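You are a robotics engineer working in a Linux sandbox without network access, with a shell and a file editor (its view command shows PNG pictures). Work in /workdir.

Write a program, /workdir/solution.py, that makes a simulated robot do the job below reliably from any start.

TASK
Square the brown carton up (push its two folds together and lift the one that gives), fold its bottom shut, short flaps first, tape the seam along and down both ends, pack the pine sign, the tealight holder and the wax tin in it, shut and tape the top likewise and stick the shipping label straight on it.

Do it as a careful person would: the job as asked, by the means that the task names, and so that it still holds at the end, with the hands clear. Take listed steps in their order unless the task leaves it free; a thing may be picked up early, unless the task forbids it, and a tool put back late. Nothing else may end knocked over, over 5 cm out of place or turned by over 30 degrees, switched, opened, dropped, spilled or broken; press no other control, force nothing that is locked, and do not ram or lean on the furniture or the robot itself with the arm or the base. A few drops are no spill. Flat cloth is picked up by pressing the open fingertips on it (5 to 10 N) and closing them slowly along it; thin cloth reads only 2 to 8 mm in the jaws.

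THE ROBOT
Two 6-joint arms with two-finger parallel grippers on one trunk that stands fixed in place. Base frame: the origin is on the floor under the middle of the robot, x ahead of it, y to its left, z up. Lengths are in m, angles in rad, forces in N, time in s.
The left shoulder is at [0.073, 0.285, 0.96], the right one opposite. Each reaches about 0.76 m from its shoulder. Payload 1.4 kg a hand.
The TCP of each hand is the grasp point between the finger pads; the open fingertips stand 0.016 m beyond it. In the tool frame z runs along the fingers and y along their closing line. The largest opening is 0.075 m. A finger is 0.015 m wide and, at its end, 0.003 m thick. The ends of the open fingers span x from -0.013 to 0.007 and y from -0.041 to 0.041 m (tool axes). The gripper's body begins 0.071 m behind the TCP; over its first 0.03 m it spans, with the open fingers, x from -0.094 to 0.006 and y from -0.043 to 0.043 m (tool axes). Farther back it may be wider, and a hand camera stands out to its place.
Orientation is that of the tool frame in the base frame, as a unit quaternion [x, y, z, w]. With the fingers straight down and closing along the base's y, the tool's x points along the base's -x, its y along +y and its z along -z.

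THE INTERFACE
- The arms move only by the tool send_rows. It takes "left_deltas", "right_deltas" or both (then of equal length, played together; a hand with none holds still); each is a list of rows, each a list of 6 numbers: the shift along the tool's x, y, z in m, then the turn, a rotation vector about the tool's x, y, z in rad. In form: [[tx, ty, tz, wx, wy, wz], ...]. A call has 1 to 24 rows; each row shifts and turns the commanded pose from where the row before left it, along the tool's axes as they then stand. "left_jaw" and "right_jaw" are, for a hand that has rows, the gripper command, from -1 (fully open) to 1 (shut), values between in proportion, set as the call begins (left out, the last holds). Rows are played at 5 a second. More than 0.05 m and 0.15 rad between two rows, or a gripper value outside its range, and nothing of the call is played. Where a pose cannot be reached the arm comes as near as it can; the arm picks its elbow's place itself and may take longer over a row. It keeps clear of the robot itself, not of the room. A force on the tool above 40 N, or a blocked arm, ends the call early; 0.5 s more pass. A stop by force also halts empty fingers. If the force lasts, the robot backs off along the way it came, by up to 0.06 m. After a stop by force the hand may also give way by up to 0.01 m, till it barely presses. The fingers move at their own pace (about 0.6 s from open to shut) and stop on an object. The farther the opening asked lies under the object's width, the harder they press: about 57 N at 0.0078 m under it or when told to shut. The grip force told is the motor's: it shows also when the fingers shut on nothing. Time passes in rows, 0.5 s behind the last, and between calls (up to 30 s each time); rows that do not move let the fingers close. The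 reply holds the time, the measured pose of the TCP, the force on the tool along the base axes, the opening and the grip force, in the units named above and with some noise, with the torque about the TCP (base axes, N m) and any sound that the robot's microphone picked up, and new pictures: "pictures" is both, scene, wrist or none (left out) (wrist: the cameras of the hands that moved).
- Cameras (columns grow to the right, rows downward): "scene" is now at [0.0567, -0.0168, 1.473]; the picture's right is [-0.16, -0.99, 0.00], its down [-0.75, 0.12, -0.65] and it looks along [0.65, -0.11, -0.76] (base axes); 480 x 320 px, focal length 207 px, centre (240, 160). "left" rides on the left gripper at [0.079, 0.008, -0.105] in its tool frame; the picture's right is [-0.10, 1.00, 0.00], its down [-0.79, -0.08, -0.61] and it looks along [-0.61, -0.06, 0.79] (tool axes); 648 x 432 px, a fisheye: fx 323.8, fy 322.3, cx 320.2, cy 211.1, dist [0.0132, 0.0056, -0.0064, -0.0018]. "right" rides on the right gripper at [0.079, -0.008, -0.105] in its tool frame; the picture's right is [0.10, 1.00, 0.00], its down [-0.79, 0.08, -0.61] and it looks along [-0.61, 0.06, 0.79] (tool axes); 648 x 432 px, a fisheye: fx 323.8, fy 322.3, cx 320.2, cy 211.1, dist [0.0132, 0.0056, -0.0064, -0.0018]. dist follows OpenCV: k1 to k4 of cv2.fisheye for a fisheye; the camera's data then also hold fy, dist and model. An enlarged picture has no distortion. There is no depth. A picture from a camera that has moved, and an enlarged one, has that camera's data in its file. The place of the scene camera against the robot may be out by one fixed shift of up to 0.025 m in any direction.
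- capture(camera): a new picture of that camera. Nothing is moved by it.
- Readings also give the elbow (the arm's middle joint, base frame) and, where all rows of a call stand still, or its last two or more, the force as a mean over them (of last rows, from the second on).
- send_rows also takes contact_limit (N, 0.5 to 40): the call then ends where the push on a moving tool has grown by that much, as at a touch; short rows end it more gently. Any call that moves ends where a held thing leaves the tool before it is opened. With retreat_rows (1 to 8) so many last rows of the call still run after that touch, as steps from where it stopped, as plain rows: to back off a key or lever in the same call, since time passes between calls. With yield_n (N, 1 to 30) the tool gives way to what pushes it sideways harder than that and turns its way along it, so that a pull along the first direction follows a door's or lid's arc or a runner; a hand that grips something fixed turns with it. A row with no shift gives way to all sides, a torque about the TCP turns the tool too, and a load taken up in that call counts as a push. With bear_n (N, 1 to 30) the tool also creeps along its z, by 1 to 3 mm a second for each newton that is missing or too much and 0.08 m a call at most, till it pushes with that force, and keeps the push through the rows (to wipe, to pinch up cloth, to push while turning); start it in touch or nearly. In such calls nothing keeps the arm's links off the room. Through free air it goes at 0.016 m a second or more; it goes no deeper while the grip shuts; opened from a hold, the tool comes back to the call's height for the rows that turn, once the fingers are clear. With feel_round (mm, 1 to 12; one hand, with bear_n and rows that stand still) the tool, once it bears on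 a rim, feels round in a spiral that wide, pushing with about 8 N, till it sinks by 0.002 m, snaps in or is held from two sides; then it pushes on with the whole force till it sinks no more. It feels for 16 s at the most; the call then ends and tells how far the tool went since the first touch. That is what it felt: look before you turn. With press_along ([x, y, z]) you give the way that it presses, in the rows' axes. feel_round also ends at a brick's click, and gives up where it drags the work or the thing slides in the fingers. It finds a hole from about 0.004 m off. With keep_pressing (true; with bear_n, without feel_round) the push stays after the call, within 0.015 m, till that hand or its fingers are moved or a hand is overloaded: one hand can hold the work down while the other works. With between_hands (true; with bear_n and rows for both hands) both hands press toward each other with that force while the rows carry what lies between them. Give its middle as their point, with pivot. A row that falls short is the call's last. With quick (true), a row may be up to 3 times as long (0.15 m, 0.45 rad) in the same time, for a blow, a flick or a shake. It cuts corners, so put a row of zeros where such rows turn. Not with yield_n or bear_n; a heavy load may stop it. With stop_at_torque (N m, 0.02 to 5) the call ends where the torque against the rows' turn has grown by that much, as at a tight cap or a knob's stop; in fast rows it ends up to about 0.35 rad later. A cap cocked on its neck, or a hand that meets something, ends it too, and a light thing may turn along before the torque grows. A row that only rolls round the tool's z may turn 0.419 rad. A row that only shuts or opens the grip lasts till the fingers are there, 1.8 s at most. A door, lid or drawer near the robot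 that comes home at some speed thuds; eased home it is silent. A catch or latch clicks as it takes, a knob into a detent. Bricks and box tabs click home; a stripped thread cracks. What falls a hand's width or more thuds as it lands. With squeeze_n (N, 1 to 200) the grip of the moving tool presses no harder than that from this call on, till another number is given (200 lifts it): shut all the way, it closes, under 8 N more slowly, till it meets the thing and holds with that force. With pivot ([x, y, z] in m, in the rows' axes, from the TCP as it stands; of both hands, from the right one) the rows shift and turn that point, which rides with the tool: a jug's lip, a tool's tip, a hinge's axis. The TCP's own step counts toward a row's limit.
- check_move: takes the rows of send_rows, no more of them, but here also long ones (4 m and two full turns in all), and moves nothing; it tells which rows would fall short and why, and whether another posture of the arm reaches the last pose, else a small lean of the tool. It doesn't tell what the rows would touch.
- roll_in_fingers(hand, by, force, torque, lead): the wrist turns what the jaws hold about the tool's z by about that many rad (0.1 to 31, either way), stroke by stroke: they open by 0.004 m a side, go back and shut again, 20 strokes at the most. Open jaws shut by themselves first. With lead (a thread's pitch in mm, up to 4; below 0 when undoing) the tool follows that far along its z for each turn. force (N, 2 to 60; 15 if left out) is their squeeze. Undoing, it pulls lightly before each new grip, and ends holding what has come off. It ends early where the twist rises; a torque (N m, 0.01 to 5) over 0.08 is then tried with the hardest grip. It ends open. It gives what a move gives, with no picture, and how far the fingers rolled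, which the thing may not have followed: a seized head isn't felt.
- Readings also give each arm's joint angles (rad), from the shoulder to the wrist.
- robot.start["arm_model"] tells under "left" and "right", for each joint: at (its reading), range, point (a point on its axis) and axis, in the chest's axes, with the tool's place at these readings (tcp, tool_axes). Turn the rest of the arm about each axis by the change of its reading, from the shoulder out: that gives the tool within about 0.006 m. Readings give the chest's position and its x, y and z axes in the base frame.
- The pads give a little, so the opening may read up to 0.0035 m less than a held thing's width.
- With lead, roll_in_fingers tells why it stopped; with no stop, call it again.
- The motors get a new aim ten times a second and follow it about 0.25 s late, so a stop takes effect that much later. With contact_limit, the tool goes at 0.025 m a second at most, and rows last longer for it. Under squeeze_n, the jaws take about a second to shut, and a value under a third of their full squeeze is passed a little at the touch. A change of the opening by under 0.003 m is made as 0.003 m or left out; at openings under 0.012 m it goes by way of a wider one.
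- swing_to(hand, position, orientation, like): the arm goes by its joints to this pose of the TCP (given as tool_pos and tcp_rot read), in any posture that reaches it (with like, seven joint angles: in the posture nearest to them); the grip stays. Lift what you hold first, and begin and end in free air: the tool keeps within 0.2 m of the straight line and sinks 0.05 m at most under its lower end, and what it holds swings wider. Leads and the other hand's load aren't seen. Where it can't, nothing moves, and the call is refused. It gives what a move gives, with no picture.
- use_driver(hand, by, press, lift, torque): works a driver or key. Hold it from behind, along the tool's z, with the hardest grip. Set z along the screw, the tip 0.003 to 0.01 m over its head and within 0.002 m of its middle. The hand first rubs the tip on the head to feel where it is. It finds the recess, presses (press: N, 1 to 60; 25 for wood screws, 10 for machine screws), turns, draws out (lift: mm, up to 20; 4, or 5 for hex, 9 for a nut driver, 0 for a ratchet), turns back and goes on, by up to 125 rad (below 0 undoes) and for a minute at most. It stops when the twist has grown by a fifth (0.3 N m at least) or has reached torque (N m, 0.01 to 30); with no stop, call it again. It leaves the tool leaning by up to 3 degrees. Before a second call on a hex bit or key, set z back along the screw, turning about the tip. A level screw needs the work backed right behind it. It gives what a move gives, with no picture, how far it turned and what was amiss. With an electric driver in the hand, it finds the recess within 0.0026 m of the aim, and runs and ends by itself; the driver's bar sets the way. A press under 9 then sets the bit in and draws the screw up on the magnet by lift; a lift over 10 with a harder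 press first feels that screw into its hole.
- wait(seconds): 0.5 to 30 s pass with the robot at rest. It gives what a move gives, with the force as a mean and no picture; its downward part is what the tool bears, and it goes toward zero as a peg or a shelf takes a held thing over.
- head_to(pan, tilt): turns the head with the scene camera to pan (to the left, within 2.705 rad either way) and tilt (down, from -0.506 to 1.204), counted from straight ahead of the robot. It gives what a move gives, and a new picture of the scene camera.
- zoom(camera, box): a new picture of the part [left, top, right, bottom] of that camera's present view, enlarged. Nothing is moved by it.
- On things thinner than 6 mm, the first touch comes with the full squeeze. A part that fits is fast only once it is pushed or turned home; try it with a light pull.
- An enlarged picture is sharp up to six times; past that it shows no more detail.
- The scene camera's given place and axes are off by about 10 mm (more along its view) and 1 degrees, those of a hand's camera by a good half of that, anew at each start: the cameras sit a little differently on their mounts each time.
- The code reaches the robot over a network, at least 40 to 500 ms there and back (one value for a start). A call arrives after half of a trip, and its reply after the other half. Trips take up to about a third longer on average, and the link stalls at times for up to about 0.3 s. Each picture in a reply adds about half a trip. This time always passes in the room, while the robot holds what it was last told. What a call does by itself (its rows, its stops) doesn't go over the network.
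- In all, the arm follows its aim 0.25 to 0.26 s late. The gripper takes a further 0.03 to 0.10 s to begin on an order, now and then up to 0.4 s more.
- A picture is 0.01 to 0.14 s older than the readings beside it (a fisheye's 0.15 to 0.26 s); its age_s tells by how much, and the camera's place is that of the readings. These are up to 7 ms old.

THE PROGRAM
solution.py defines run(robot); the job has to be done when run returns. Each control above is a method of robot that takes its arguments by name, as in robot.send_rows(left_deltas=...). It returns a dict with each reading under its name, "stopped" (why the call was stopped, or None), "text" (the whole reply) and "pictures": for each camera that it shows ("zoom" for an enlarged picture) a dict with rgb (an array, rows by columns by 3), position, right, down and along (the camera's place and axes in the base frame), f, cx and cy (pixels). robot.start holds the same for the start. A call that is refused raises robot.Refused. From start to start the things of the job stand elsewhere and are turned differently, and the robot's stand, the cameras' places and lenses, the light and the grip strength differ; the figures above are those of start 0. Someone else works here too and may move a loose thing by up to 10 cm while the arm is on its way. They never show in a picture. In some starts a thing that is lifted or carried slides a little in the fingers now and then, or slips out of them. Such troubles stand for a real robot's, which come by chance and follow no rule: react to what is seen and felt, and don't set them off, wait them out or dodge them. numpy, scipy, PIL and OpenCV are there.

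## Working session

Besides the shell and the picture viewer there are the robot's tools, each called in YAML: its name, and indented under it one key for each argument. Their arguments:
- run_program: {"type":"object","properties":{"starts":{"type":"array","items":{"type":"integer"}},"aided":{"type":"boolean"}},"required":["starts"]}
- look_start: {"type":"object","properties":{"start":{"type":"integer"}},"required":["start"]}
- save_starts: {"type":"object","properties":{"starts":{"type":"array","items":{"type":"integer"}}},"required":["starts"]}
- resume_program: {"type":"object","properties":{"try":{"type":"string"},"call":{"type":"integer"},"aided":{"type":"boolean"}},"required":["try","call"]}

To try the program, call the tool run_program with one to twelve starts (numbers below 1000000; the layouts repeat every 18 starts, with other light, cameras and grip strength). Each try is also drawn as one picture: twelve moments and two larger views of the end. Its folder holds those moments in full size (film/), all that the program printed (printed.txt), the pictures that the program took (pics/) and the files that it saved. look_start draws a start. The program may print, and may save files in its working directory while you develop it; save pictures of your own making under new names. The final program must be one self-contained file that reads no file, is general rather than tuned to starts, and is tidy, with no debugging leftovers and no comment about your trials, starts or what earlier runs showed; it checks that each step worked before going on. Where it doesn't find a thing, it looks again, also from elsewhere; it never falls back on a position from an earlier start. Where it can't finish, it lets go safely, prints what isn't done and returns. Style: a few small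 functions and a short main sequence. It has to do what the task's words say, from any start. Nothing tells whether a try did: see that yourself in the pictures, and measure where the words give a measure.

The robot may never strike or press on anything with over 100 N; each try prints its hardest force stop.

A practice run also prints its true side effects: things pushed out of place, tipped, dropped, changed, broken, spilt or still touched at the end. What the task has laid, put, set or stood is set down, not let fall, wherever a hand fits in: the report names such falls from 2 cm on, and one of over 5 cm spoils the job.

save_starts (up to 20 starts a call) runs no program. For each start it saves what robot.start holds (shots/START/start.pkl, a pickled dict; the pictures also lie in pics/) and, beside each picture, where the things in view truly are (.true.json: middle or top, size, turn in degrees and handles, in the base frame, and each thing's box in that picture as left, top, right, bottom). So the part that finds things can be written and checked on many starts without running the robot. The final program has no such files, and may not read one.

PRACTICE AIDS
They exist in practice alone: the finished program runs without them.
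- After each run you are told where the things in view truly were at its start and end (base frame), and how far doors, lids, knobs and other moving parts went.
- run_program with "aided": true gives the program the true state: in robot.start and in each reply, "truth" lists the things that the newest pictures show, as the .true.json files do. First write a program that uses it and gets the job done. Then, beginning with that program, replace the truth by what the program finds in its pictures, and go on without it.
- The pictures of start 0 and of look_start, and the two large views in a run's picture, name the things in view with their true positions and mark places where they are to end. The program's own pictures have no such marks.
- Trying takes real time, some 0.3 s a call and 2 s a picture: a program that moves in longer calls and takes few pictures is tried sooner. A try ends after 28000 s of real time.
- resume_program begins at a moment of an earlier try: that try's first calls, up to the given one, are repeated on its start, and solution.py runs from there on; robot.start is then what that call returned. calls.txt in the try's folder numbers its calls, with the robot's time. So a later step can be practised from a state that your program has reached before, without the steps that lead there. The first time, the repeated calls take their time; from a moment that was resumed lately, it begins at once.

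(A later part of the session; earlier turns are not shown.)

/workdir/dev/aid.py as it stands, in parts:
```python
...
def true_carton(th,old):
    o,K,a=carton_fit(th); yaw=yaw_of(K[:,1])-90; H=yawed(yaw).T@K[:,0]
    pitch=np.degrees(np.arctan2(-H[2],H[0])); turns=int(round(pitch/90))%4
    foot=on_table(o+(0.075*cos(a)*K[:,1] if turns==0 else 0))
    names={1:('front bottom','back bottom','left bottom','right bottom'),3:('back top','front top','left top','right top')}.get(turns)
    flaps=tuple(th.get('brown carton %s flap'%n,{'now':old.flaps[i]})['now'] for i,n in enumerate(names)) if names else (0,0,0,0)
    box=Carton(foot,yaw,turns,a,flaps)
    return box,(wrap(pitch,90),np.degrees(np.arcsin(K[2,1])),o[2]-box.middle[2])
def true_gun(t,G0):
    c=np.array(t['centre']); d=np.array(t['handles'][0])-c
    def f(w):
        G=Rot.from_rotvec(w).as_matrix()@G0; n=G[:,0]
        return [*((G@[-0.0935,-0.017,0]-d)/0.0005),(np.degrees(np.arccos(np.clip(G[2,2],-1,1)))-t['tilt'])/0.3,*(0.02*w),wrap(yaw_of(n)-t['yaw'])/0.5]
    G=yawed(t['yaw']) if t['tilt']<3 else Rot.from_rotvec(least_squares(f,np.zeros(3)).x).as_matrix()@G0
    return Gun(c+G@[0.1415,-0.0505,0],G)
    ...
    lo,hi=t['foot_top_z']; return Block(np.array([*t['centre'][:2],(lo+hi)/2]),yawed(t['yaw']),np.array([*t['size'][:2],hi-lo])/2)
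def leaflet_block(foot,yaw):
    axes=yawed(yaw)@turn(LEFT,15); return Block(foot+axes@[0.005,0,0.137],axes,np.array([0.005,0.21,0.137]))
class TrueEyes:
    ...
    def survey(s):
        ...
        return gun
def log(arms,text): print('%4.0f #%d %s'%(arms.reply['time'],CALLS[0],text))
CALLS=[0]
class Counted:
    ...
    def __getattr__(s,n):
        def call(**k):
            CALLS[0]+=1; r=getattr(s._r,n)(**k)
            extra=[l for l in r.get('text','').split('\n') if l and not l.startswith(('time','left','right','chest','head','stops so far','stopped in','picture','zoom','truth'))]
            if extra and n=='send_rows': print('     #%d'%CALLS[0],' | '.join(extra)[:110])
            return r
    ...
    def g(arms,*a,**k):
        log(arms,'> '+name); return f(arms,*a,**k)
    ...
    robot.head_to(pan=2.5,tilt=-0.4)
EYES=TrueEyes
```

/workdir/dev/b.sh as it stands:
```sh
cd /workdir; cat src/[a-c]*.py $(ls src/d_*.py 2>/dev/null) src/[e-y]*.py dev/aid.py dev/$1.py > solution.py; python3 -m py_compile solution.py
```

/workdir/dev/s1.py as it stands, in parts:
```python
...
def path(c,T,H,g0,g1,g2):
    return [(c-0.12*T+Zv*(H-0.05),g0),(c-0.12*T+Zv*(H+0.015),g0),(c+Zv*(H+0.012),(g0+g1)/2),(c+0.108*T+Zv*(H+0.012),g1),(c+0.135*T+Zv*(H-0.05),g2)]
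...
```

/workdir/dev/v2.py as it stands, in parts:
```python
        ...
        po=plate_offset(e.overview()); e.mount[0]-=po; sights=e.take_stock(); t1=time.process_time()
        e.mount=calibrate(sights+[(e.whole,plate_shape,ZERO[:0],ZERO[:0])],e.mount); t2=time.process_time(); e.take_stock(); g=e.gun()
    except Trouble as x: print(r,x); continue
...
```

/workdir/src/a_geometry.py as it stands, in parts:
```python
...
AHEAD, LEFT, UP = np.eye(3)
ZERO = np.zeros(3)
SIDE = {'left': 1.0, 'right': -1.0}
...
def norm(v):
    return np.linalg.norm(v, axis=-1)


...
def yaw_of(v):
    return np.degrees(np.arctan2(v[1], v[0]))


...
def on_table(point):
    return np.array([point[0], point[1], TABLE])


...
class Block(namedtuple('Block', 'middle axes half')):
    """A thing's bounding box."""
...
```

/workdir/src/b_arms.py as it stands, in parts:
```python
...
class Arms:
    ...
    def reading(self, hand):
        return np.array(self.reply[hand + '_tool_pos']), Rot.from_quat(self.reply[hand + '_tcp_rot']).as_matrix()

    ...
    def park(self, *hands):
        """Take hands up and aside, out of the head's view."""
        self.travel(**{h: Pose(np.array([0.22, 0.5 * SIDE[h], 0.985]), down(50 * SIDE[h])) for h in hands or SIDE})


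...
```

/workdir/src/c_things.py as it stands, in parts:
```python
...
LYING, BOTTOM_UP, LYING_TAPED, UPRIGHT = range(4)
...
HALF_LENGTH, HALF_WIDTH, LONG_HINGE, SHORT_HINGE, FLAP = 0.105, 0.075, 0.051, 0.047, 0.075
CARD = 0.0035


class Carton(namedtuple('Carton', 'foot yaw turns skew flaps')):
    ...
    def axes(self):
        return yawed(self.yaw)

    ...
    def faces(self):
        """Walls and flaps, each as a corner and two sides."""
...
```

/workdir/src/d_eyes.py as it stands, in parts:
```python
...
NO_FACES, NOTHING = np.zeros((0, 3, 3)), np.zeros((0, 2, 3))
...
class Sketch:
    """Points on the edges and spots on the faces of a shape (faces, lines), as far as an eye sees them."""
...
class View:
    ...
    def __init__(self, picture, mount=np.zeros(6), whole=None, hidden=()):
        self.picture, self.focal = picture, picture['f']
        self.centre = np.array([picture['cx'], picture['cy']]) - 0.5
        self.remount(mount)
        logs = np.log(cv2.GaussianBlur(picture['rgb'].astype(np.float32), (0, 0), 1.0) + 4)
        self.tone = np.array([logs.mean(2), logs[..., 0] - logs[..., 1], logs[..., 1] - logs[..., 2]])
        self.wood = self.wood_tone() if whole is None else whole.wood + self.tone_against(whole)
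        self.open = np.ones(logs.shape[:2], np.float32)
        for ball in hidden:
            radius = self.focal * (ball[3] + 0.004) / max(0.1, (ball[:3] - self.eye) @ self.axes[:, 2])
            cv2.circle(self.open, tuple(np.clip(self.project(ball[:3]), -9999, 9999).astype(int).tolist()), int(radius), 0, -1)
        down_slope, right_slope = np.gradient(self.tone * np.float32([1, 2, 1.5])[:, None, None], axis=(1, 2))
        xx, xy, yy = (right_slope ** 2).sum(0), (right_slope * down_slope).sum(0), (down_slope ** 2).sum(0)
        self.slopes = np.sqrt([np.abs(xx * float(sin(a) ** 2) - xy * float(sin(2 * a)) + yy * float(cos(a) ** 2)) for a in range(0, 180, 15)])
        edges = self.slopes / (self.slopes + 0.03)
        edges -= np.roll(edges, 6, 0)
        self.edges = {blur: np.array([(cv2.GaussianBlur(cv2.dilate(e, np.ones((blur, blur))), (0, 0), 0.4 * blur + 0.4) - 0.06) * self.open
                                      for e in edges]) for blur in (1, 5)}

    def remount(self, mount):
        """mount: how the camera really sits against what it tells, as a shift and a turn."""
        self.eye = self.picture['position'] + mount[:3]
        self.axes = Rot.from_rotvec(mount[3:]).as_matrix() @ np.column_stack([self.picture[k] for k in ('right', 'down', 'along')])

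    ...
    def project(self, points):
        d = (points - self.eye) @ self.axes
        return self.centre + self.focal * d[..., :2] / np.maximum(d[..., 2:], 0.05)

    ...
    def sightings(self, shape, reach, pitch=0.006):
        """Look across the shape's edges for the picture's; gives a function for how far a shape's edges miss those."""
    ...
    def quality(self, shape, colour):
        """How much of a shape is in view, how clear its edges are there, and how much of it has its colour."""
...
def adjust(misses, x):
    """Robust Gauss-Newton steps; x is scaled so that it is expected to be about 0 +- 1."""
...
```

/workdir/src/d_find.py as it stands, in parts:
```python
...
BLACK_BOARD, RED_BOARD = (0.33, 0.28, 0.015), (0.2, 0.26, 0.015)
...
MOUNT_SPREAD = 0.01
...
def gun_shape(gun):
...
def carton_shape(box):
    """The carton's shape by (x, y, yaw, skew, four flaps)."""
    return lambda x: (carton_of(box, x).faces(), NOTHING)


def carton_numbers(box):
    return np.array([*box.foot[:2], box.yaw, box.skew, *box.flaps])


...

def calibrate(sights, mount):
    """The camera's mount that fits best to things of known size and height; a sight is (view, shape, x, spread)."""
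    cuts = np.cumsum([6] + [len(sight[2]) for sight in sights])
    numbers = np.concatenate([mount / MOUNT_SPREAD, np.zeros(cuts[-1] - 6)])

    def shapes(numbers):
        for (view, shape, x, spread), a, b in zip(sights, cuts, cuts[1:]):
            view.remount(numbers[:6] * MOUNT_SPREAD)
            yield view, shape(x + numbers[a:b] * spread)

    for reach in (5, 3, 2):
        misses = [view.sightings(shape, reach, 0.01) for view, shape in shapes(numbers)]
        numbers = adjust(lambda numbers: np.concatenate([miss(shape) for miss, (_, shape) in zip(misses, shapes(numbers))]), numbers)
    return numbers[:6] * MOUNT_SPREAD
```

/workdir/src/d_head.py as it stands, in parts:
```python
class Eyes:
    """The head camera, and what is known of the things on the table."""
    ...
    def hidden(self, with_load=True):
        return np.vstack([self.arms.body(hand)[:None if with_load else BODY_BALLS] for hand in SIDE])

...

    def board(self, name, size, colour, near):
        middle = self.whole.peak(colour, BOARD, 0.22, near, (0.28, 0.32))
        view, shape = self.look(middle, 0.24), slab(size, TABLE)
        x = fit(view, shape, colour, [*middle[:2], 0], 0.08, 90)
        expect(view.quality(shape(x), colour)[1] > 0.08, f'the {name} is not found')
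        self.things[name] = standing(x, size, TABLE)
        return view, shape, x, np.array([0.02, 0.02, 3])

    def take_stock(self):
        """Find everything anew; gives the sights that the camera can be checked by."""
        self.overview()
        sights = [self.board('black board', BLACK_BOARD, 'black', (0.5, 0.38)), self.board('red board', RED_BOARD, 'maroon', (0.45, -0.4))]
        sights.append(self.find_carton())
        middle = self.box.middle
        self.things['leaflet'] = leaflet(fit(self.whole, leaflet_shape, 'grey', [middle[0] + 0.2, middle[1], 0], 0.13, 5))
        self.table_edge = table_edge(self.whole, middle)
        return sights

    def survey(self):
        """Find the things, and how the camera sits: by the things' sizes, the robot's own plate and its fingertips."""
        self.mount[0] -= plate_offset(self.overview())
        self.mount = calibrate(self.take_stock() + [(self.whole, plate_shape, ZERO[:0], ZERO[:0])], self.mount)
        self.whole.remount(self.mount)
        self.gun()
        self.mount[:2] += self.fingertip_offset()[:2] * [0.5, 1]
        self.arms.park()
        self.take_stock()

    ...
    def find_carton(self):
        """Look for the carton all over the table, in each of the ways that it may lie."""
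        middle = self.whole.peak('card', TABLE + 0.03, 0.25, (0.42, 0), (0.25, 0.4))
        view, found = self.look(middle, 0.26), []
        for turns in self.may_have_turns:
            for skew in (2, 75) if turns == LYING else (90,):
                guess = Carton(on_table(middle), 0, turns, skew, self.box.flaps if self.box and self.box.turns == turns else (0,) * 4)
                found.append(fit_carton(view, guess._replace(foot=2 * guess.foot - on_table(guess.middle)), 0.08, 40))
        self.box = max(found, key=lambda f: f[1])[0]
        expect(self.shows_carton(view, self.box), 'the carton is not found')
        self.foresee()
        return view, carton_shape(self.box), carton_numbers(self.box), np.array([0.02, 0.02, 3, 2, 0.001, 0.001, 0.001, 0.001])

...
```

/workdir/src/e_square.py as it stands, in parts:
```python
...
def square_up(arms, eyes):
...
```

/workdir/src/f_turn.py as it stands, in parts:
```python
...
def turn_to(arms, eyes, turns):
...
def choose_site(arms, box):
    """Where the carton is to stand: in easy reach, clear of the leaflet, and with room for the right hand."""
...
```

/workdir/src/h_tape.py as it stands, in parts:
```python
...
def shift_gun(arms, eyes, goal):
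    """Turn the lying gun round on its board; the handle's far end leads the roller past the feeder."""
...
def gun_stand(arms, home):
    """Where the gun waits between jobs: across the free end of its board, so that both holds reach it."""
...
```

View /workdir/pics/a.png

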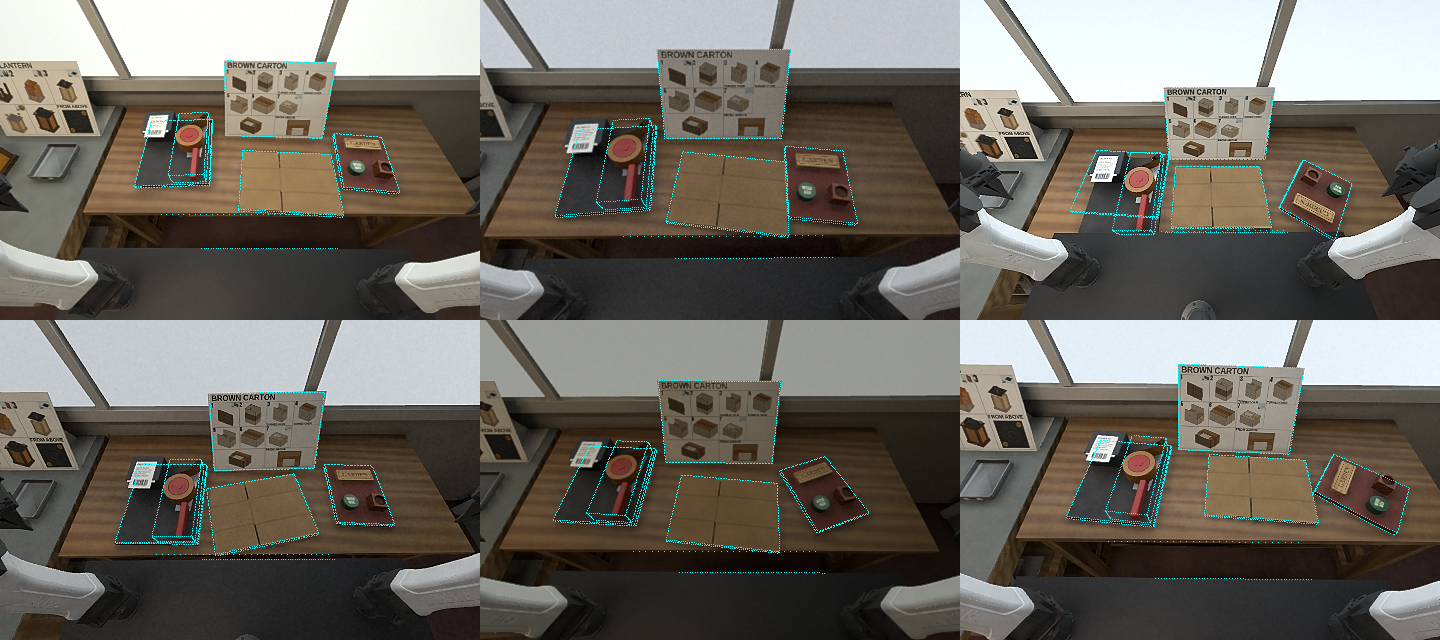

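```bash
cd /workdir && python3 - <<'EOF'
s=open('src/d_head.py').read()
s=s.replace("def board(self, name, size, colour, near):","def board(self, name, size, colour, near, swing):").replace("[*middle[:2], 0], 0.08, 90)","[*middle[:2], 0], 0.08, swing)")
s=s.replace("""        sights = [self.board('black board', BLACK_BOARD, 'black', (0.5, 0.38)), self.board('red board', RED_BOARD, 'maroon', (0.45, -0.4))]
        sights.append(self.find_carton())
        middle = self.box.middle
""","""        sights = [self.board('black board', BLACK_BOARD, 'black', (0.5, 0.38), 30),
                  self.board('red board', RED_BOARD, 'maroon', (0.45, -0.4), 90), self.find_carton()]
        middle, board = self.box.middle, self.things['black board']
        self.things['feeder'] = Block(board.middle + board.axes @ [0.083, 0.072, 0.045], board.axes, np.array([0.069, 0.06, 0.0375]))
""")
s=s.replace("return view, carton_shape(self.box), carton_numbers(self.box), np.array([0.02, 0.02, 3, 2, 0.001, 0.001, 0.001, 0.001])",
"return view, lambda x: (self.box._replace(foot=on_table(x), yaw=x[2], skew=FLAT).faces(), NOTHING), carton_numbers(self.box)[:3]")
s=s.replace("return view, shape, x, np.array([0.02, 0.02, 3])","return view, shape, x")
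s=s.replace("[(self.whole, plate_shape, ZERO[:0], ZERO[:0])]","[(self.whole, plate_shape, ZERO)]").replace("(2, 75) if","(FLAT, 75) if")
open('src/d_head.py','w').write(s)
s=open('src/d_find.py').read()
i=s.index("def calibrate(")
s=s[:i]+'''def calibrate(sights, mount):
    """The camera's mount that fits best to things of known size and height; a sight is (view, shape, (x, y, yaw))."""
    numbers = np.concatenate([mount / MOUNT_SPREAD, np.zeros(3 * len(sights))])

    def shapes(numbers):
        for (view, shape, x), change in zip(sights, numbers[6:].reshape(-1, 3)):
            view.remount(numbers[:6] * MOUNT_SPREAD)
            yield view, shape(x + change * [0.05, 0.05, 5])

    for reach in (6, 5, 4, 3, 2, 2):
        misses = [view.sightings(shape, reach, 0.008) for view, shape in shapes(numbers)]
        numbers = adjust(lambda numbers: np.concatenate([miss(shape) for miss, (_, shape) in zip(misses, shapes(numbers))]), numbers)
    return numbers[:6] * MOUNT_SPREAD


'''
open('src/d_find.py','w').write(s)
s=open('src/c_things.py').read()
s=s.replace("CARD = 0.0035\n","CARD, FLAT = 0.0035, 2\n")
open('src/c_things.py','w').write(s)
s=open('dev/v2.py').read().replace("plate_shape,ZERO[:0],ZERO[:0]","plate_shape,ZERO")
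open('dev/v2.py','w').write(s)
EOF
python3 dev/v2.py
```

```text
_start0 po -0.016 dm [-0. -9.  4.  1.  3. -1.] box [-3.5 -7.6] -0.1 4.1 black [ 0.4 -7. ] red [ -0.5 -10.2] edge -0.133 t 1.7 0.2
start11 po 0.001 dm [-2. 12. -1.  2. -2.  2.] box [-0.6 14.3] 0.2 2.2 black [ 0.2 14.7] red [ 0.7 14.4] edge -0.154 t 1.4 0.2
start14 po 0.013 dm [ 3.  5.  1. -3.  3.  0.] box [0.1 3. ] 0.0 2.2 black [5.9 2.7] red [0.9 2.5] edge -0.136 t 1.5 0.2
start17 po 0.002 dm [  0. -16.  -1.  -2.   0.   8.] box [ -1.7 -14.6] 0.6 3.4 black [ 10.8 -15.7] red [  3.4 -14.7] edge -0.141 t 1.5 0.2
_start3 po -0.010 dm [-2. -1. -1.  0. -4. -2.] box [ 0.2 -1.3] 0.2 3.0 black [ 2.5 -1.6] red [ 0.  -2.5] edge -0.147 t 1.5 0.2
_start4 po -0.005 dm [ 2. -4.  4.  1.  3. -2.] box [ 1.6 -5.8] -0.2 1.6 black [ 1.8 -4.5] red [-0.8 -6.2] edge -0.205 t 1.4 0.2
```

```bash
cd /workdir && python3 - <<'EOF'
s=open('src/d_eyes.py').read()
s=s.replace('''        for ball in hidden:
''','''        if whole:
            self.open[max(0, int(self.project(PLATE_EDGE + 0.008 * AHEAD)[1])):] = 0
        for ball in hidden:
''')
open('src/d_eyes.py','w').write(s)
s=open('dev/aid.py').read()
i=s.index("def leaflet_block"); j=s.index("def log(")
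s=s[:i]+'''LAST={}
def overlay(v,name,*shapes):
    im=(v.picture['rgb']*(0.65+0.35*v.open)[...,None]).astype(np.uint8)
    for s in shapes:
        for u in v.project(Sketch(s,v.eye,0.005).points): cv2.circle(im,tuple(int(k) for k in np.round(u)),0,(0,255,255),-1)
    cv2.putText(im,'%d %s'%(CALLS[0],name),(4,14),0,0.5,(255,255,0),1); cv2.imwrite('o_%04d.jpg'%CALLS[0],im[...,::-1])
def show_box(b): return '%d (%.3f %.3f) y%.0f a%.0f%s'%(b.turns,*b.foot[:2],b.yaw,b.skew,np.round(b.flaps).astype(int) if b.turns%2 else '')
class DevEyes(Eyes):
    said=None
    def look(s,*a,**k):
        s.view=v=Eyes.look(s,*a,**k); import sys; pic=dict(v.picture); pic['rgb']=cv2.imencode('.png',pic['rgb'])[1]
        with open('data.pkl','ab') as f:
            pickle.dump(dict(tag=sys._getframe(1).f_code.co_name,call=CALLS[0],pic=pic,truth=LAST.get('truth'),mount=s.mount.copy(),box=s.box and tuple(s.box),hidden=s.hidden(k.get('with_load',True)),
                whole=None if s.whole.picture is getattr(s,'kept',None) else s.whole.picture,pose={h:s.arms.reading(h) for h in SIDE},things={k:tuple(t) for k,t in s.things.items()}),f)
        s.kept=s.whole.picture; return v
    def th(s): return {t['name']:t for t in LAST.get('truth') or []}
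    def shows_carton(s,view,box):
        ok=Eyes.shows_carton(s,view,box); q=view.quality((box.faces(),NOTHING),'card'); overlay(view,show_box(box)+' q%.2f %.2f %.2f'%q,(box.faces(),NOTHING)); text='BOX '+show_box(box); th=s.th()
        if sum('wall' in n or 'flap' in n for n in th)>=4:
            t,off=true_carton(th,box); e=1000*(box.foot-t.foot)[:2]
            if t.turns!=box.turns or np.abs(e).max()>6 or abs(t.yaw-box.yaw)>2.5 or abs(t.skew-box.skew)>2.5 or np.abs(np.subtract(t.flaps,box.flaps)).max()>6: text+=' TRUE '+show_box(t)
            if max(abs(off[0]),abs(off[1]))>2.5: text+=' OFF %.0f %.0f'%off[:2]
        else: text+=' ?'
        if not ok or q[1]<0.13: text+=' Q %.2f %.2f %.2f'%q
        if not ok or s.said is None or s.said.turns!=box.turns or norm(s.said.foot-box.foot)>0.004 or np.abs(carton_numbers(s.said)-carton_numbers(box)).max()>2.5 or 'TRUE' in text: log(s.arms,text)
        s.said=box; return ok
    def fingertip_offset(s):
        o=Eyes.fingertip_offset(s); overlay(s.view,'tips'); log(s.arms,'tips %s'%np.round(1000*o[:2])); return o
    def gun(s):
        try: g=Eyes.gun(s)
        except Trouble: overlay(s.view,'no gun'); raise
        overlay(s.view,'gun q%.2f %.2f %.2f'%s.view.quality(gun_shape(g),'red'),gun_shape(g)); t=s.th().get('red tape gun')
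        if t and norm(g.roller-true_gun(t,g.axes).roller)>0.007: log(s.arms,'gun err %s tilt %s'%(np.round(1000*(g.roller-true_gun(t,g.axes).roller)),t['tilt']))
        return g
    def held_gun(s,guess):
        try: g=Eyes.held_gun(s,guess)
        except Trouble: overlay(s.view,'no held gun',gun_shape(guess)); raise
        overlay(s.view,'held q%.2f %.2f %.2f'%s.view.quality(gun_shape(g),'red'),gun_shape(g)); t=s.th().get('red tape gun')
        log(s.arms,'held gun off %s %s true %s'%(np.round(1000*(g.roller-guess.roller)),np.degrees(Rot.from_matrix(g.axes@guess.axes.T).as_rotvec()).round(),np.round(1000*(true_gun(t,g.axes).roller-guess.roller)) if t else '?'))
        return g
'''+s[j:]
s=s.replace("CALLS[0]+=1; r=getattr(s._r,n)(**k)","CALLS[0]+=1; r=getattr(s._r,n)(**k); LAST['truth']=r.get('truth')").replace("EYES=TrueEyes","EYES=DevEyes")
open('dev/aid.py','w').write(s)
EOF
cat > dev/m1.py <<'EOF'
def main(arms,eyes):
    arms.park(); eyes.survey(); eyes.site=choose_site(arms,eyes.box); home=eyes.gun(); stand=gun_stand(arms,home)
    print('site',eyes.site[:2],'stand',stand.roller[:2],round(yaw_of(stand.axes[:,0])),'edge %.3f'%eyes.table_edge)
    shift_gun(arms,eyes,stand); arms.park('left'); eyes.gun()
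    square_up(arms,eyes)
    turn_to(arms,eyes,BOTTOM_UP)
EOF
cat > dev/o.py <<'EOF'
import sys,glob,cv2,numpy as np,os
# o.py run-prefix|last start lo hi [cols scale]
a=sys.argv[1:]; runs=sorted(glob.glob('/workdir/runs/*_start%s'%a[0]),key=lambda r:int(os.path.basename(r).split('_')[0])); r=runs[-1]
fs=[f for f in sorted(glob.glob(r+'/o_*.jpg')) if int(a[1])<=int(f[-8:-4])<=int(a[2])]; cols=int(a[3]) if len(a)>3 else 4; sc=float(a[4]) if len(a)>4 else 0.75
ims=[cv2.resize(cv2.imread(f),None,fx=sc,fy=sc,interpolation=cv2.INTER_AREA) for f in fs]; ims+=[ims[0]*0]*(-len(ims)%cols)
cv2.imwrite('/workdir/pics/a.png',np.vstack([np.hstack(ims[i:i+cols]) for i in range(0,len(ims),cols)])); print(r,len(fs))
EOF
sh dev/b.sh m1 && echo ok
```

```text
ok
```

run_program:
  starts: [1,14]
  aided: true

```text
start 1: the program ran to its end; ended at 99 s after 62 calls; force stops 0; side effects: none; picture: runs/067_start1/film.png
truly, at the start (base frame, m): pine sign middle [0.591, -0.479, 0.764], turned -143.0 degrees; brown carton inside top [0.385, 0.045, 0.818], turned -90.0 degrees; tealight holder middle [0.481, -0.409, 0.775], turned -149.0 degrees; wax tin middle [0.562, -0.354, 0.769], turned -145.0 degrees; shipping label middle [0.505, 0.407, 0.83], turned -90.0 degrees; brown carton left bottom flap middle [0.345, 0.075, 0.748], turned to 0.0 degrees (shut 90.0, open 0.0); brown carton front bottom flap middle [0.341, 0.045, 0.742], turned to 0.0 degrees (shut 90.0, open 0.0); brown carton left wall middle [0.43, 0.075, 0.748], turned to 2.0 degrees (shut 90.0, open 0.0); red tape gun middle [0.434, 0.267, 0.784], turned 0.0 degrees; brown carton left top flap middle [0.515, 0.075, 0.748], turned to 0.0 degrees (shut 90.0, open 0.0); brown carton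 back bottom flap middle [0.341, -0.105, 0.751], turned to 0.0 degrees (shut 90.0, open 0.0); brown carton front top flap middle [0.519, 0.045, 0.742], turned to 0.0 degrees (shut 90.0, open 0.0); brown carton back wall middle [0.43, -0.105, 0.751], turned to 178.0 degrees (shut 90.0, open 0.0); brown carton right bottom flap middle [0.345, -0.135, 0.744], turned to -0.0 degrees (shut 90.0, open 0.0); black work board middle [0.44, 0.335, 0.747], turned -90.0 degrees; brown carton right wall middle [0.43, -0.135, 0.744], turned to 2.0 degrees (shut 90.0, open 0.0)
truly, at the end (base frame, m): pine sign middle [0.591, -0.479, 0.764], turned -143.0 degrees; brown carton inside top [0.343, 0.053, 0.819], turned -91.0 degrees; tealight holder middle [0.481, -0.409, 0.775], turned -149.0 degrees; wax tin middle [0.562, -0.354, 0.769], turned -145.0 degrees; shipping label middle [0.505, 0.407, 0.83], turned -90.0 degrees; brown carton left bottom flap middle [0.303, 0.084, 0.748], turned to 0.5 degrees (shut 90.0, open 0.0); brown carton front bottom flap middle [0.299, 0.054, 0.742], turned to -0.1 degrees (shut 90.0, open 0.0); brown carton right wall middle [0.385, -0.128, 0.744], turned to 2.0 degrees (shut 90.0, open 0.0); brown carton right bottom flap middle [0.3, -0.126, 0.744], turned to 0.0 degrees (shut 90.0, open 0.0); brown carton back wall middle [0.385, -0.097, 0.751], turned to 178.0 degrees (shut 90.0, open 0.0); brown carton back bottom flap middle [0.297, -0.096, 0.751], turned to 0.0 degrees (shut 90.0, open 0.0); brown carton left wall middle [0.388, 0.083, 0.748], turned to 2.0 degrees (shut 90.0, open 0.0); brown carton back top flap middle [0.474, -0.098, 0.751], turned to 0.0 degrees (shut 90.0, open 0.0); brown carton left top flap middle [0.473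, 0.082, 0.748], turned to 0.0 degrees (shut 90.0, open 0.0); brown carton front top flap middle [0.476, 0.051, 0.742], turned to 0.0 degrees (shut 90.0, open 0.0); red tape gun middle [0.337, 0.382, 0.784], turned -70.0 degrees
truly, parts that move: brown carton left bottom flap turns from 90 (shut) to 0 (open) degrees: 0 at the start, 0 to 0.6 on the way, 0.5 at the end; brown carton front bottom flap turns from 90 (shut) to 0 (open) degrees: 0 at the start, -0.2 to 0.1 on the way, -0.1 at the end; brown carton left wall turns from 90 (shut) to 0 (open) degrees: 2 at the start, 2 to 2 on the way, 2 at the end; brown carton left top flap turns from 90 (shut) to 0 (open) degrees: 0 at the start, 0 to 0 on the way, 0 at the end; brown carton back bottom flap turns from 90 (shut) to 0 (open) degrees: 0 at the start, 0 to 0 on the way, 0 at the end; brown carton front top flap turns from 90 (shut) to 0 (open) degrees: 0 at the start, 0 to 0 on the way, 0 at the end; brown carton back wall turns from 90 (shut) to 0 (open) degrees: 178 at the start, 178 to 178 on the way, 178 at the end; brown carton right bottom flap turns from 90 (shut) to 0 (open) degrees: -0 at the start, -0 to -0 on the way, 0 at the end
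   6 #8 BOX 0 (0.425 0.032) y1 a-3 ?
  19 #13 tips [3. 5.]
  26 #19 BOX 0 (0.429 0.044) y-0 a2 ?
site [0.388 0.03 ] stand [0.336 0.242] -70 edge 0.246
  26 #20 > shift_gun
  33 #23 gun err [ -2. -25.   0.] tilt 0
  60 #40 > lay_out
  72 #49 BOX 0 (0.390 0.051) y0 a3
  72 #49 > loosen
  96 #61 BOX 0 (0.387 0.051) y-1 a1
  96 #61 TROUBLE the folds did not start

start 14: the program ran to its end; ended at 56 s after 36 calls; force stops 0; side effects: none; picture: runs/067_start14/film.png
truly, at the start (base frame, m): pine sign middle [0.267, -0.421, 0.764], turned 57.0 degrees; brown carton inside top [0.285, -0.005, 0.818], turned -90.0 degrees; tealight holder middle [0.394, -0.45, 0.775], turned 51.0 degrees; wax tin middle [0.337, -0.53, 0.769], turned 55.0 degrees; shipping label middle [0.405, 0.357, 0.83], turned -90.0 degrees; brown carton left bottom flap middle [0.245, 0.025, 0.748], turned to 0.0 degrees (shut 90.0, open 0.0); brown carton left wall middle [0.33, 0.025, 0.748], turned to 2.0 degrees (shut 90.0, open 0.0); brown carton front bottom flap middle [0.241, -0.005, 0.742], turned to 0.0 degrees (shut 90.0, open 0.0); brown carton left top flap middle [0.415, 0.025, 0.748], turned to 0.0 degrees (shut 90.0, open 0.0); brown carton front top flap middle [0.419, -0.005, 0.742], turned to 0.0 degrees (shut 90.0, open 0.0); brown carton right bottom flap middle [0.245, -0.185, 0.744], turned to -0.0 degrees (shut 90.0, open 0.0); brown carton back bottom flap middle [0.241, -0.155, 0.751], turned to 0.0 degrees (shut 90.0, open 0.0); red tape gun middle [0.333, 0.217, 0.784], turned 0.0 degrees; brown carton back wall middle [0.33, -0.155, 0.751], turned to 178.0 degrees (shut 90.0, open 0.0); red work board middle [0.324, -0.462, 0.747], turned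 55.0 degrees; brown carton back top flap middle [0.419, -0.155, 0.751], turned to 0.0 degrees (shut 90.0, open 0.0)
truly, at the end (base frame, m): pine sign middle [0.267, -0.421, 0.764], turned 57.0 degrees; brown carton inside top [0.285, -0.005, 0.818], turned -90.0 degrees; tealight holder middle [0.394, -0.45, 0.775], turned 51.0 degrees; wax tin middle [0.337, -0.53, 0.769], turned 55.0 degrees; shipping label middle [0.405, 0.357, 0.83], turned -90.0 degrees; red tape gun middle [0.316, 0.22, 0.784], turned -16.0 degrees; black work board middle [0.34, 0.285, 0.747], turned -90.0 degrees; brown carton left bottom flap middle [0.245, 0.025, 0.748], turned to 0.0 degrees (shut 90.0, open 0.0); label feeder middle [0.431, 0.357, 0.792], turned -90.0 degrees; brown carton left wall middle [0.33, 0.025, 0.748], turned to 2.0 degrees (shut 90.0, open 0.0); brown carton front bottom flap middle [0.241, -0.005, 0.742], turned to 0.0 degrees (shut 90.0, open 0.0); red work board middle [0.324, -0.462, 0.747], turned 55.0 degrees; brown carton left top flap middle [0.415, 0.025, 0.748], turned to 0.0 degrees (shut 90.0, open 0.0); brown carton front top flap middle [0.419, -0.005, 0.742], turned to 0.0 degrees (shut 90.0, open 0.0); brown carton back bottom flap middle [0.241, -0.155, 0.751], turned to 0.0 degrees (shut 90.0, open 0.0); brown carton right bottom flap middle [0.245, -0.185, 0.744], turned to -0.0 degrees (shut 90.0, open 0.0)
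truly, parts that move: brown carton left bottom flap turns from 90 (shut) to 0 (open) degrees: 0 at the start, 0 to 0 on the way, 0 at the end; brown carton left wall turns from 90 (shut) to 0 (open) degrees: 2 at the start, 2 to 2 on the way, 2 at the end; brown carton front bottom flap turns from 90 (shut) to 0 (open) degrees: 0 at the start, 0 to 0 on the way, 0 at the end; brown carton left top flap turns from 90 (shut) to 0 (open) degrees: 0 at the start, 0 to 0 on the way, 0 at the end; brown carton front top flap turns from 90 (shut) to 0 (open) degrees: 0 at the start, 0 to 0 on the way, 0 at the end; brown carton right bottom flap turns from 90 (shut) to 0 (open) degrees: -0 at the start, -0 to -0 on the way, -0 at the end; brown carton back bottom flap turns from 90 (shut) to 0 (open) degrees: 0 at the start, 0 to 0 on the way, 0 at the end; brown carton back wall turns from 90 (shut) to 0 (open) degrees: 178 at the start, 178 to 178 on the way, 178 at the end
   6 #8 BOX 0 (0.328 -0.002) y0 a1 ?
  21 #13 tips [-5. -4.]
  30 #19 BOX 0 (0.330 -0.008) y-0 a1 ?
site [ 0.35 -0.01] stand [0.238 0.161] -70 edge 0.194
  30 #20 > shift_gun
  53 #35 TROUBLE the tape gun is not found
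```

```bash
cd /workdir && python3 dev/o.py 14 13 99 3 0.9 && cp pics/a.png pics/b.png && python3 dev/o.py 1 13 99 4 0.75; cat runs/067_start14/calls.txt | sed -n 18,37p | cut -c1-150; ls runs/067_start14 runs/067_start14/film
```

```text
/workdir/runs/067_start14 6
/workdir/runs/067_start1 17
18 31.7 s zoom
19 32.3 s zoom
20 33.3 s zoom
21 33.7 s zoom
22 38.0 s send_rows
23 38.2 s zoom
24 40.3 s send_rows
25 42.4 s send_rows
26 43.7 s send_rows
27 45.2 s send_rows
28 46.1 s send_rows
29 47.0 s send_rows
30 47.9 s send_rows
31 49.8 s send_rows
32 50.7 s send_rows
33 51.7 s send_rows
34 53.0 s send_rows
35 53.2 s zoom
36 56.3 s head_to
runs/067_start14:
calls.txt
data.pkl
film
film.png
o_0008.jpg
o_0009.jpg
o_0013.jpg
o_0019.jpg
o_0020.jpg
o_0021.jpg
o_0023.jpg
o_0035.jpg
pics
printed.txt
solution.py

runs/067_start14/film:
00_0s.png
01_6s.png
02_7s.png
03_8s.png
04_17s.png
05_27s.png
06_31s.png
07_38s.png
08_44s.png
09_50s.png
10_56s.png
11_56s.png
```

View /workdir/pics/b.png

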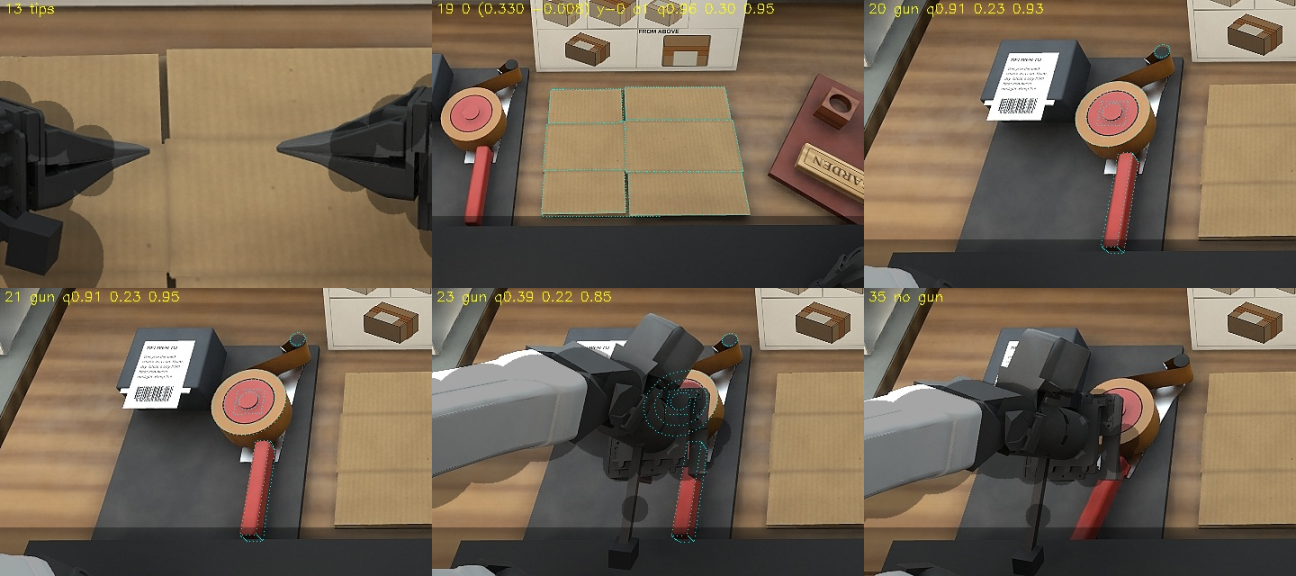

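View /workdir/pics/a.png

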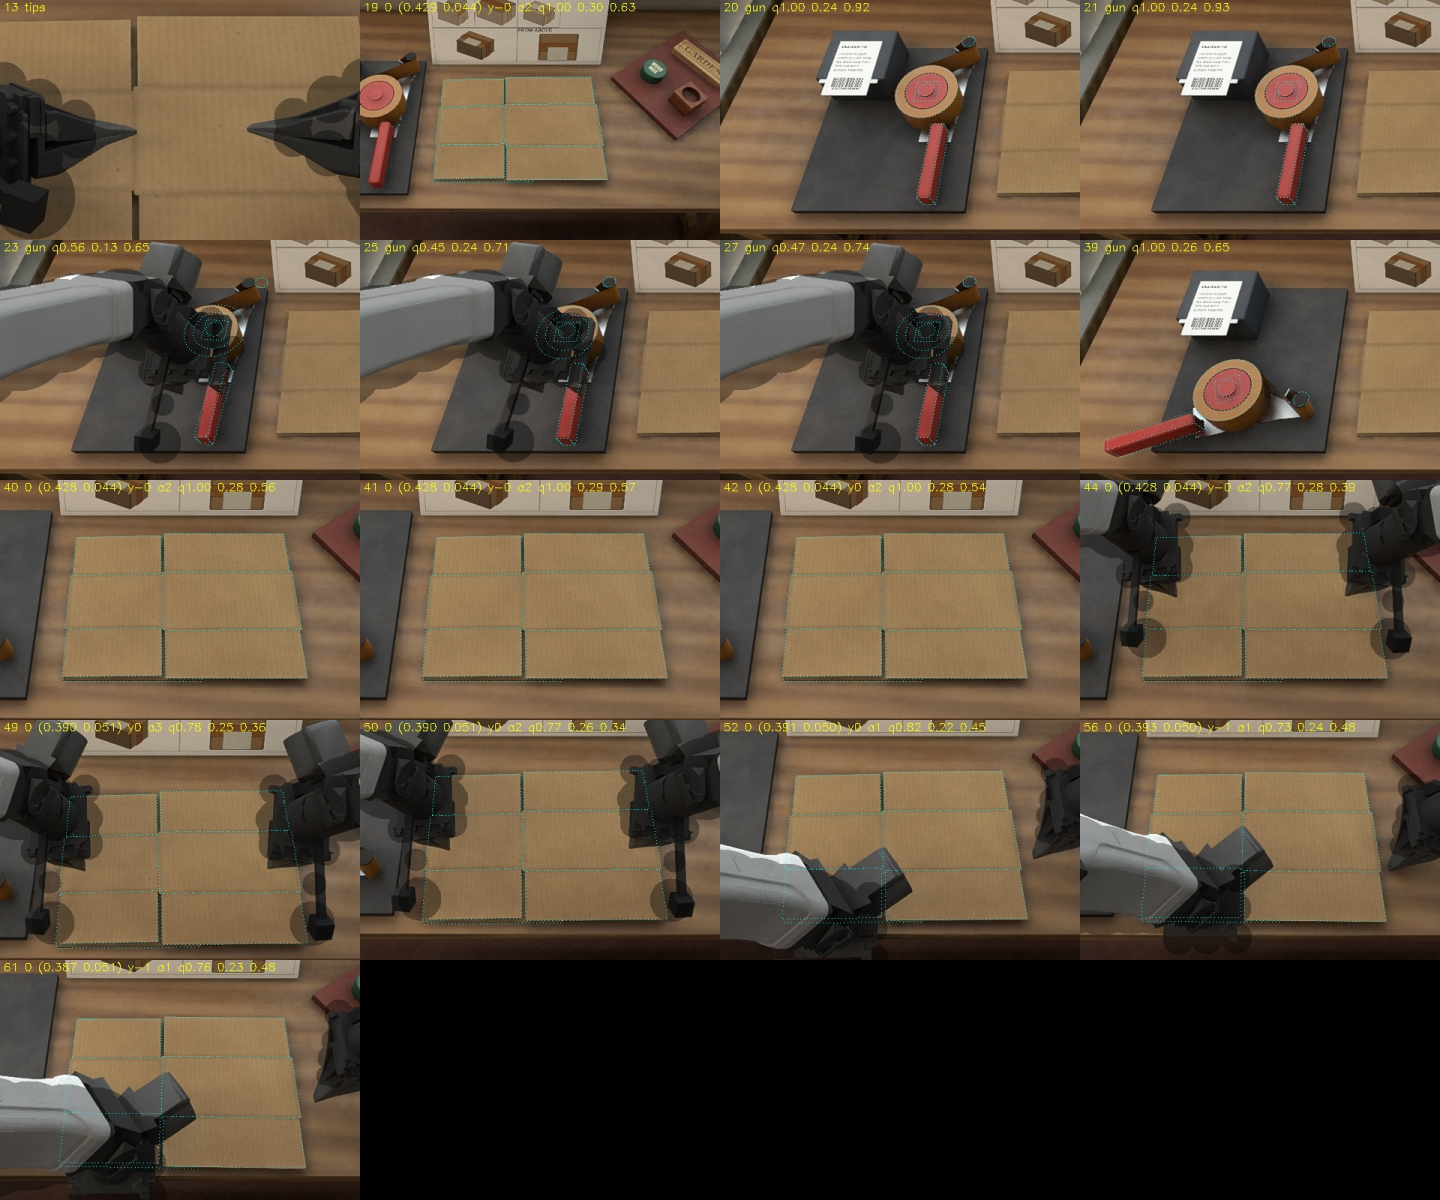

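```bash
cd /workdir && cat > dev/m2.py <<'EOF'
def run(robot):
    print(robot.start['text'][:900])
    r=robot.send_rows(left_deltas=[[0,0,-0.01,0,0,0]]*2); print(r['text'][:900]); print([k for k in r if k not in robot.start], {k:r[k] for k in r if not k.startswith(('left','right','text','pictures','truth','chest'))})
EOF
sh dev/b.sh m2
```

```text
(no output)
```

resume_program:
  try: "runs/067_start14"
  call: 28

```text
start 14: the program ran to its end; ended at 47 s after 1 calls; force stops 0; side effects: tape gun is still touched; picture: runs/068_start14/film.png
truly, at the start (base frame, m): pine sign middle [0.267, -0.421, 0.764], turned 57.0 degrees; brown carton inside top [0.285, -0.005, 0.818], turned -90.0 degrees; tealight holder middle [0.394, -0.45, 0.775], turned 51.0 degrees; wax tin middle [0.337, -0.53, 0.769], turned 55.0 degrees; shipping label middle [0.405, 0.357, 0.83], turned -90.0 degrees; brown carton left bottom flap middle [0.245, 0.025, 0.748], turned to 0.0 degrees (shut 90.0, open 0.0); brown carton left wall middle [0.33, 0.025, 0.748], turned to 2.0 degrees (shut 90.0, open 0.0); brown carton front bottom flap middle [0.241, -0.005, 0.742], turned to 0.0 degrees (shut 90.0, open 0.0); brown carton left top flap middle [0.415, 0.025, 0.748], turned to 0.0 degrees (shut 90.0, open 0.0); brown carton front top flap middle [0.419, -0.005, 0.742], turned to 0.0 degrees (shut 90.0, open 0.0); brown carton right bottom flap middle [0.245, -0.185, 0.744], turned to -0.0 degrees (shut 90.0, open 0.0); brown carton back bottom flap middle [0.241, -0.155, 0.751], turned to 0.0 degrees (shut 90.0, open 0.0); red tape gun middle [0.333, 0.217, 0.784], turned 0.0 degrees; brown carton back wall middle [0.33, -0.155, 0.751], turned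 to 178.0 degrees (shut 90.0, open 0.0); red work board middle [0.324, -0.462, 0.747], turned 55.0 degrees; brown carton back top flap middle [0.419, -0.155, 0.751], turned to 0.0 degrees (shut 90.0, open 0.0)
truly, at the end (base frame, m): pine sign middle [0.267, -0.421, 0.764], turned 57.0 degrees; brown carton inside top [0.285, -0.005, 0.818], turned -90.0 degrees; tealight holder middle [0.394, -0.45, 0.775], turned 51.0 degrees; wax tin middle [0.337, -0.53, 0.769], turned 55.0 degrees; shipping label middle [0.405, 0.357, 0.83], turned -90.0 degrees; red tape gun middle [0.316, 0.233, 0.827], turned -10.0 degrees; black work board middle [0.34, 0.285, 0.747], turned -90.0 degrees; brown carton left bottom flap middle [0.245, 0.025, 0.748], turned to 0.0 degrees (shut 90.0, open 0.0); brown carton left wall middle [0.33, 0.025, 0.748], turned to 2.0 degrees (shut 90.0, open 0.0); label feeder middle [0.431, 0.357, 0.792], turned -90.0 degrees; brown carton front bottom flap middle [0.241, -0.005, 0.742], turned to 0.0 degrees (shut 90.0, open 0.0); red work board middle [0.324, -0.462, 0.747], turned 55.0 degrees; brown carton left top flap middle [0.415, 0.025, 0.748], turned to 0.0 degrees (shut 90.0, open 0.0); brown carton front top flap middle [0.419, -0.005, 0.742], turned to 0.0 degrees (shut 90.0, open 0.0); brown carton back bottom flap middle [0.241, -0.155, 0.751], turned to 0.0 degrees (shut 90.0, open 0.0); brown carton right bottom flap middle [0.245, -0.185, 0.744], turned to -0.0 degrees (shut 90.0, open 0.0)
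truly, parts that move: brown carton left bottom flap turns from 90 (shut) to 0 (open) degrees: 0 at the start, 0 to 0 on the way, 0 at the end; brown carton left wall turns from 90 (shut) to 0 (open) degrees: 2 at the start, 2 to 2 on the way, 2 at the end; brown carton front bottom flap turns from 90 (shut) to 0 (open) degrees: 0 at the start, 0 to 0 on the way, 0 at the end; brown carton left top flap turns from 90 (shut) to 0 (open) degrees: 0 at the start, 0 to 0 on the way, 0 at the end; brown carton front top flap turns from 90 (shut) to 0 (open) degrees: 0 at the start, 0 to 0 on the way, 0 at the end; brown carton right bottom flap turns from 90 (shut) to 0 (open) degrees: -0 at the start, -0 to -0 on the way, -0 at the end; brown carton back bottom flap turns from 90 (shut) to 0 (open) degrees: 0 at the start, 0 to 0 on the way, 0 at the end; brown carton back wall turns from 90 (shut) to 0 (open) degrees: 178 at the start, 178 to 178 on the way, 178 at the end
time: 46.1
left_tool_pos: [0.2401, 0.2236, 0.8228]
left_tcp_rot: [0.113, 0.977, -0.037, 0.177]
left_force: [8.0, -7.6, -4.1]
left_ft_torque: [0.1, 0.56, 0.31]
left_finger_gap: 0.0218
left_grasp_force: 52.1
left_joint angles: [0.386, -0.272, 0.0, 2.726, 0.325, 1.593, 0.152]
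left_elbow: [0.0129, 0.3191, 1.214]
left hand out of reach, approached as far as the arm can: row 1 (row 1: the arm would meet the robot's body; short by 0.015 m and 0.087 rad)
right_tool_pos: [0.2169, -0.498, 1.0005]
right_tcp_rot: [0.422, 0.907, -0.001, -0.002]
right_force: [0.4, 0.0, -3.3]
right_ft_torque: [-0.06, -0.13, -0.1]
right_finger_gap: 0.0
right_grasp_force: 40.3
right_joint angles: [-0.894, 0.098, 0.0, 1.642, 1.405, 1.574, -0.023]
right_elbow: [0.0889, -0.3359, 1.223]
left joints allow a turn about the tool's z of: [1.396, -1.92]
chest position: [-0.0001, 0.0001, 0.9599]
chest axes: [[1.0, 0.0, 0.0], [0.0,
time: 47.0
left_tool_pos: [0.24, 0.2237, 0.8227]
left_tcp_rot: [0.112, 0.977, -0.037, 0.178]
left_force: [8.4, -7.6, -3.1]
left_ft_torque: [0.11, 0.58, 0.3]
left_finger_gap: 0.0218
left_grasp_force: 52.1
left_joint angles: [0.386, -0.272, 0.0, 2.728, 0.325, 1.593, 0.152]
left_elbow: [0.0129, 0.3191, 1.214]
left hand out of reach, approached as far as the arm can: row 1 (row 1: the arm would meet the robot's body; short by 0.01 m and 0.0 rad)
right_tool_pos: [0.2169, -0.4981, 1.0006]
right_tcp_rot: [0.422, 0.907, -0.001, -0.001]
right_force: [1.3, -0.2, -2.8]
right_ft_torque: [-0.06, -0.16, -0.06]
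right_finger_gap: 0.0
right_grasp_force: 39.6
right_joint angles: [-0.894, 0.098, 0.0, 1.642, 1.405, 1.574, -0.023]
right_elbow: [0.0889, -0.3359, 1.223]
left joints allow a turn about the tool's z of: [1.396, -1.92]
chest position: [-0.0001, 0.0001, 0.9599]
chest axes: [[1.0, 0.0, 0.0], [0.0, 1
[] {'stopped': None, 'time': 47.0, 'head pan, tilt': [-0.002, 1.002]}
```

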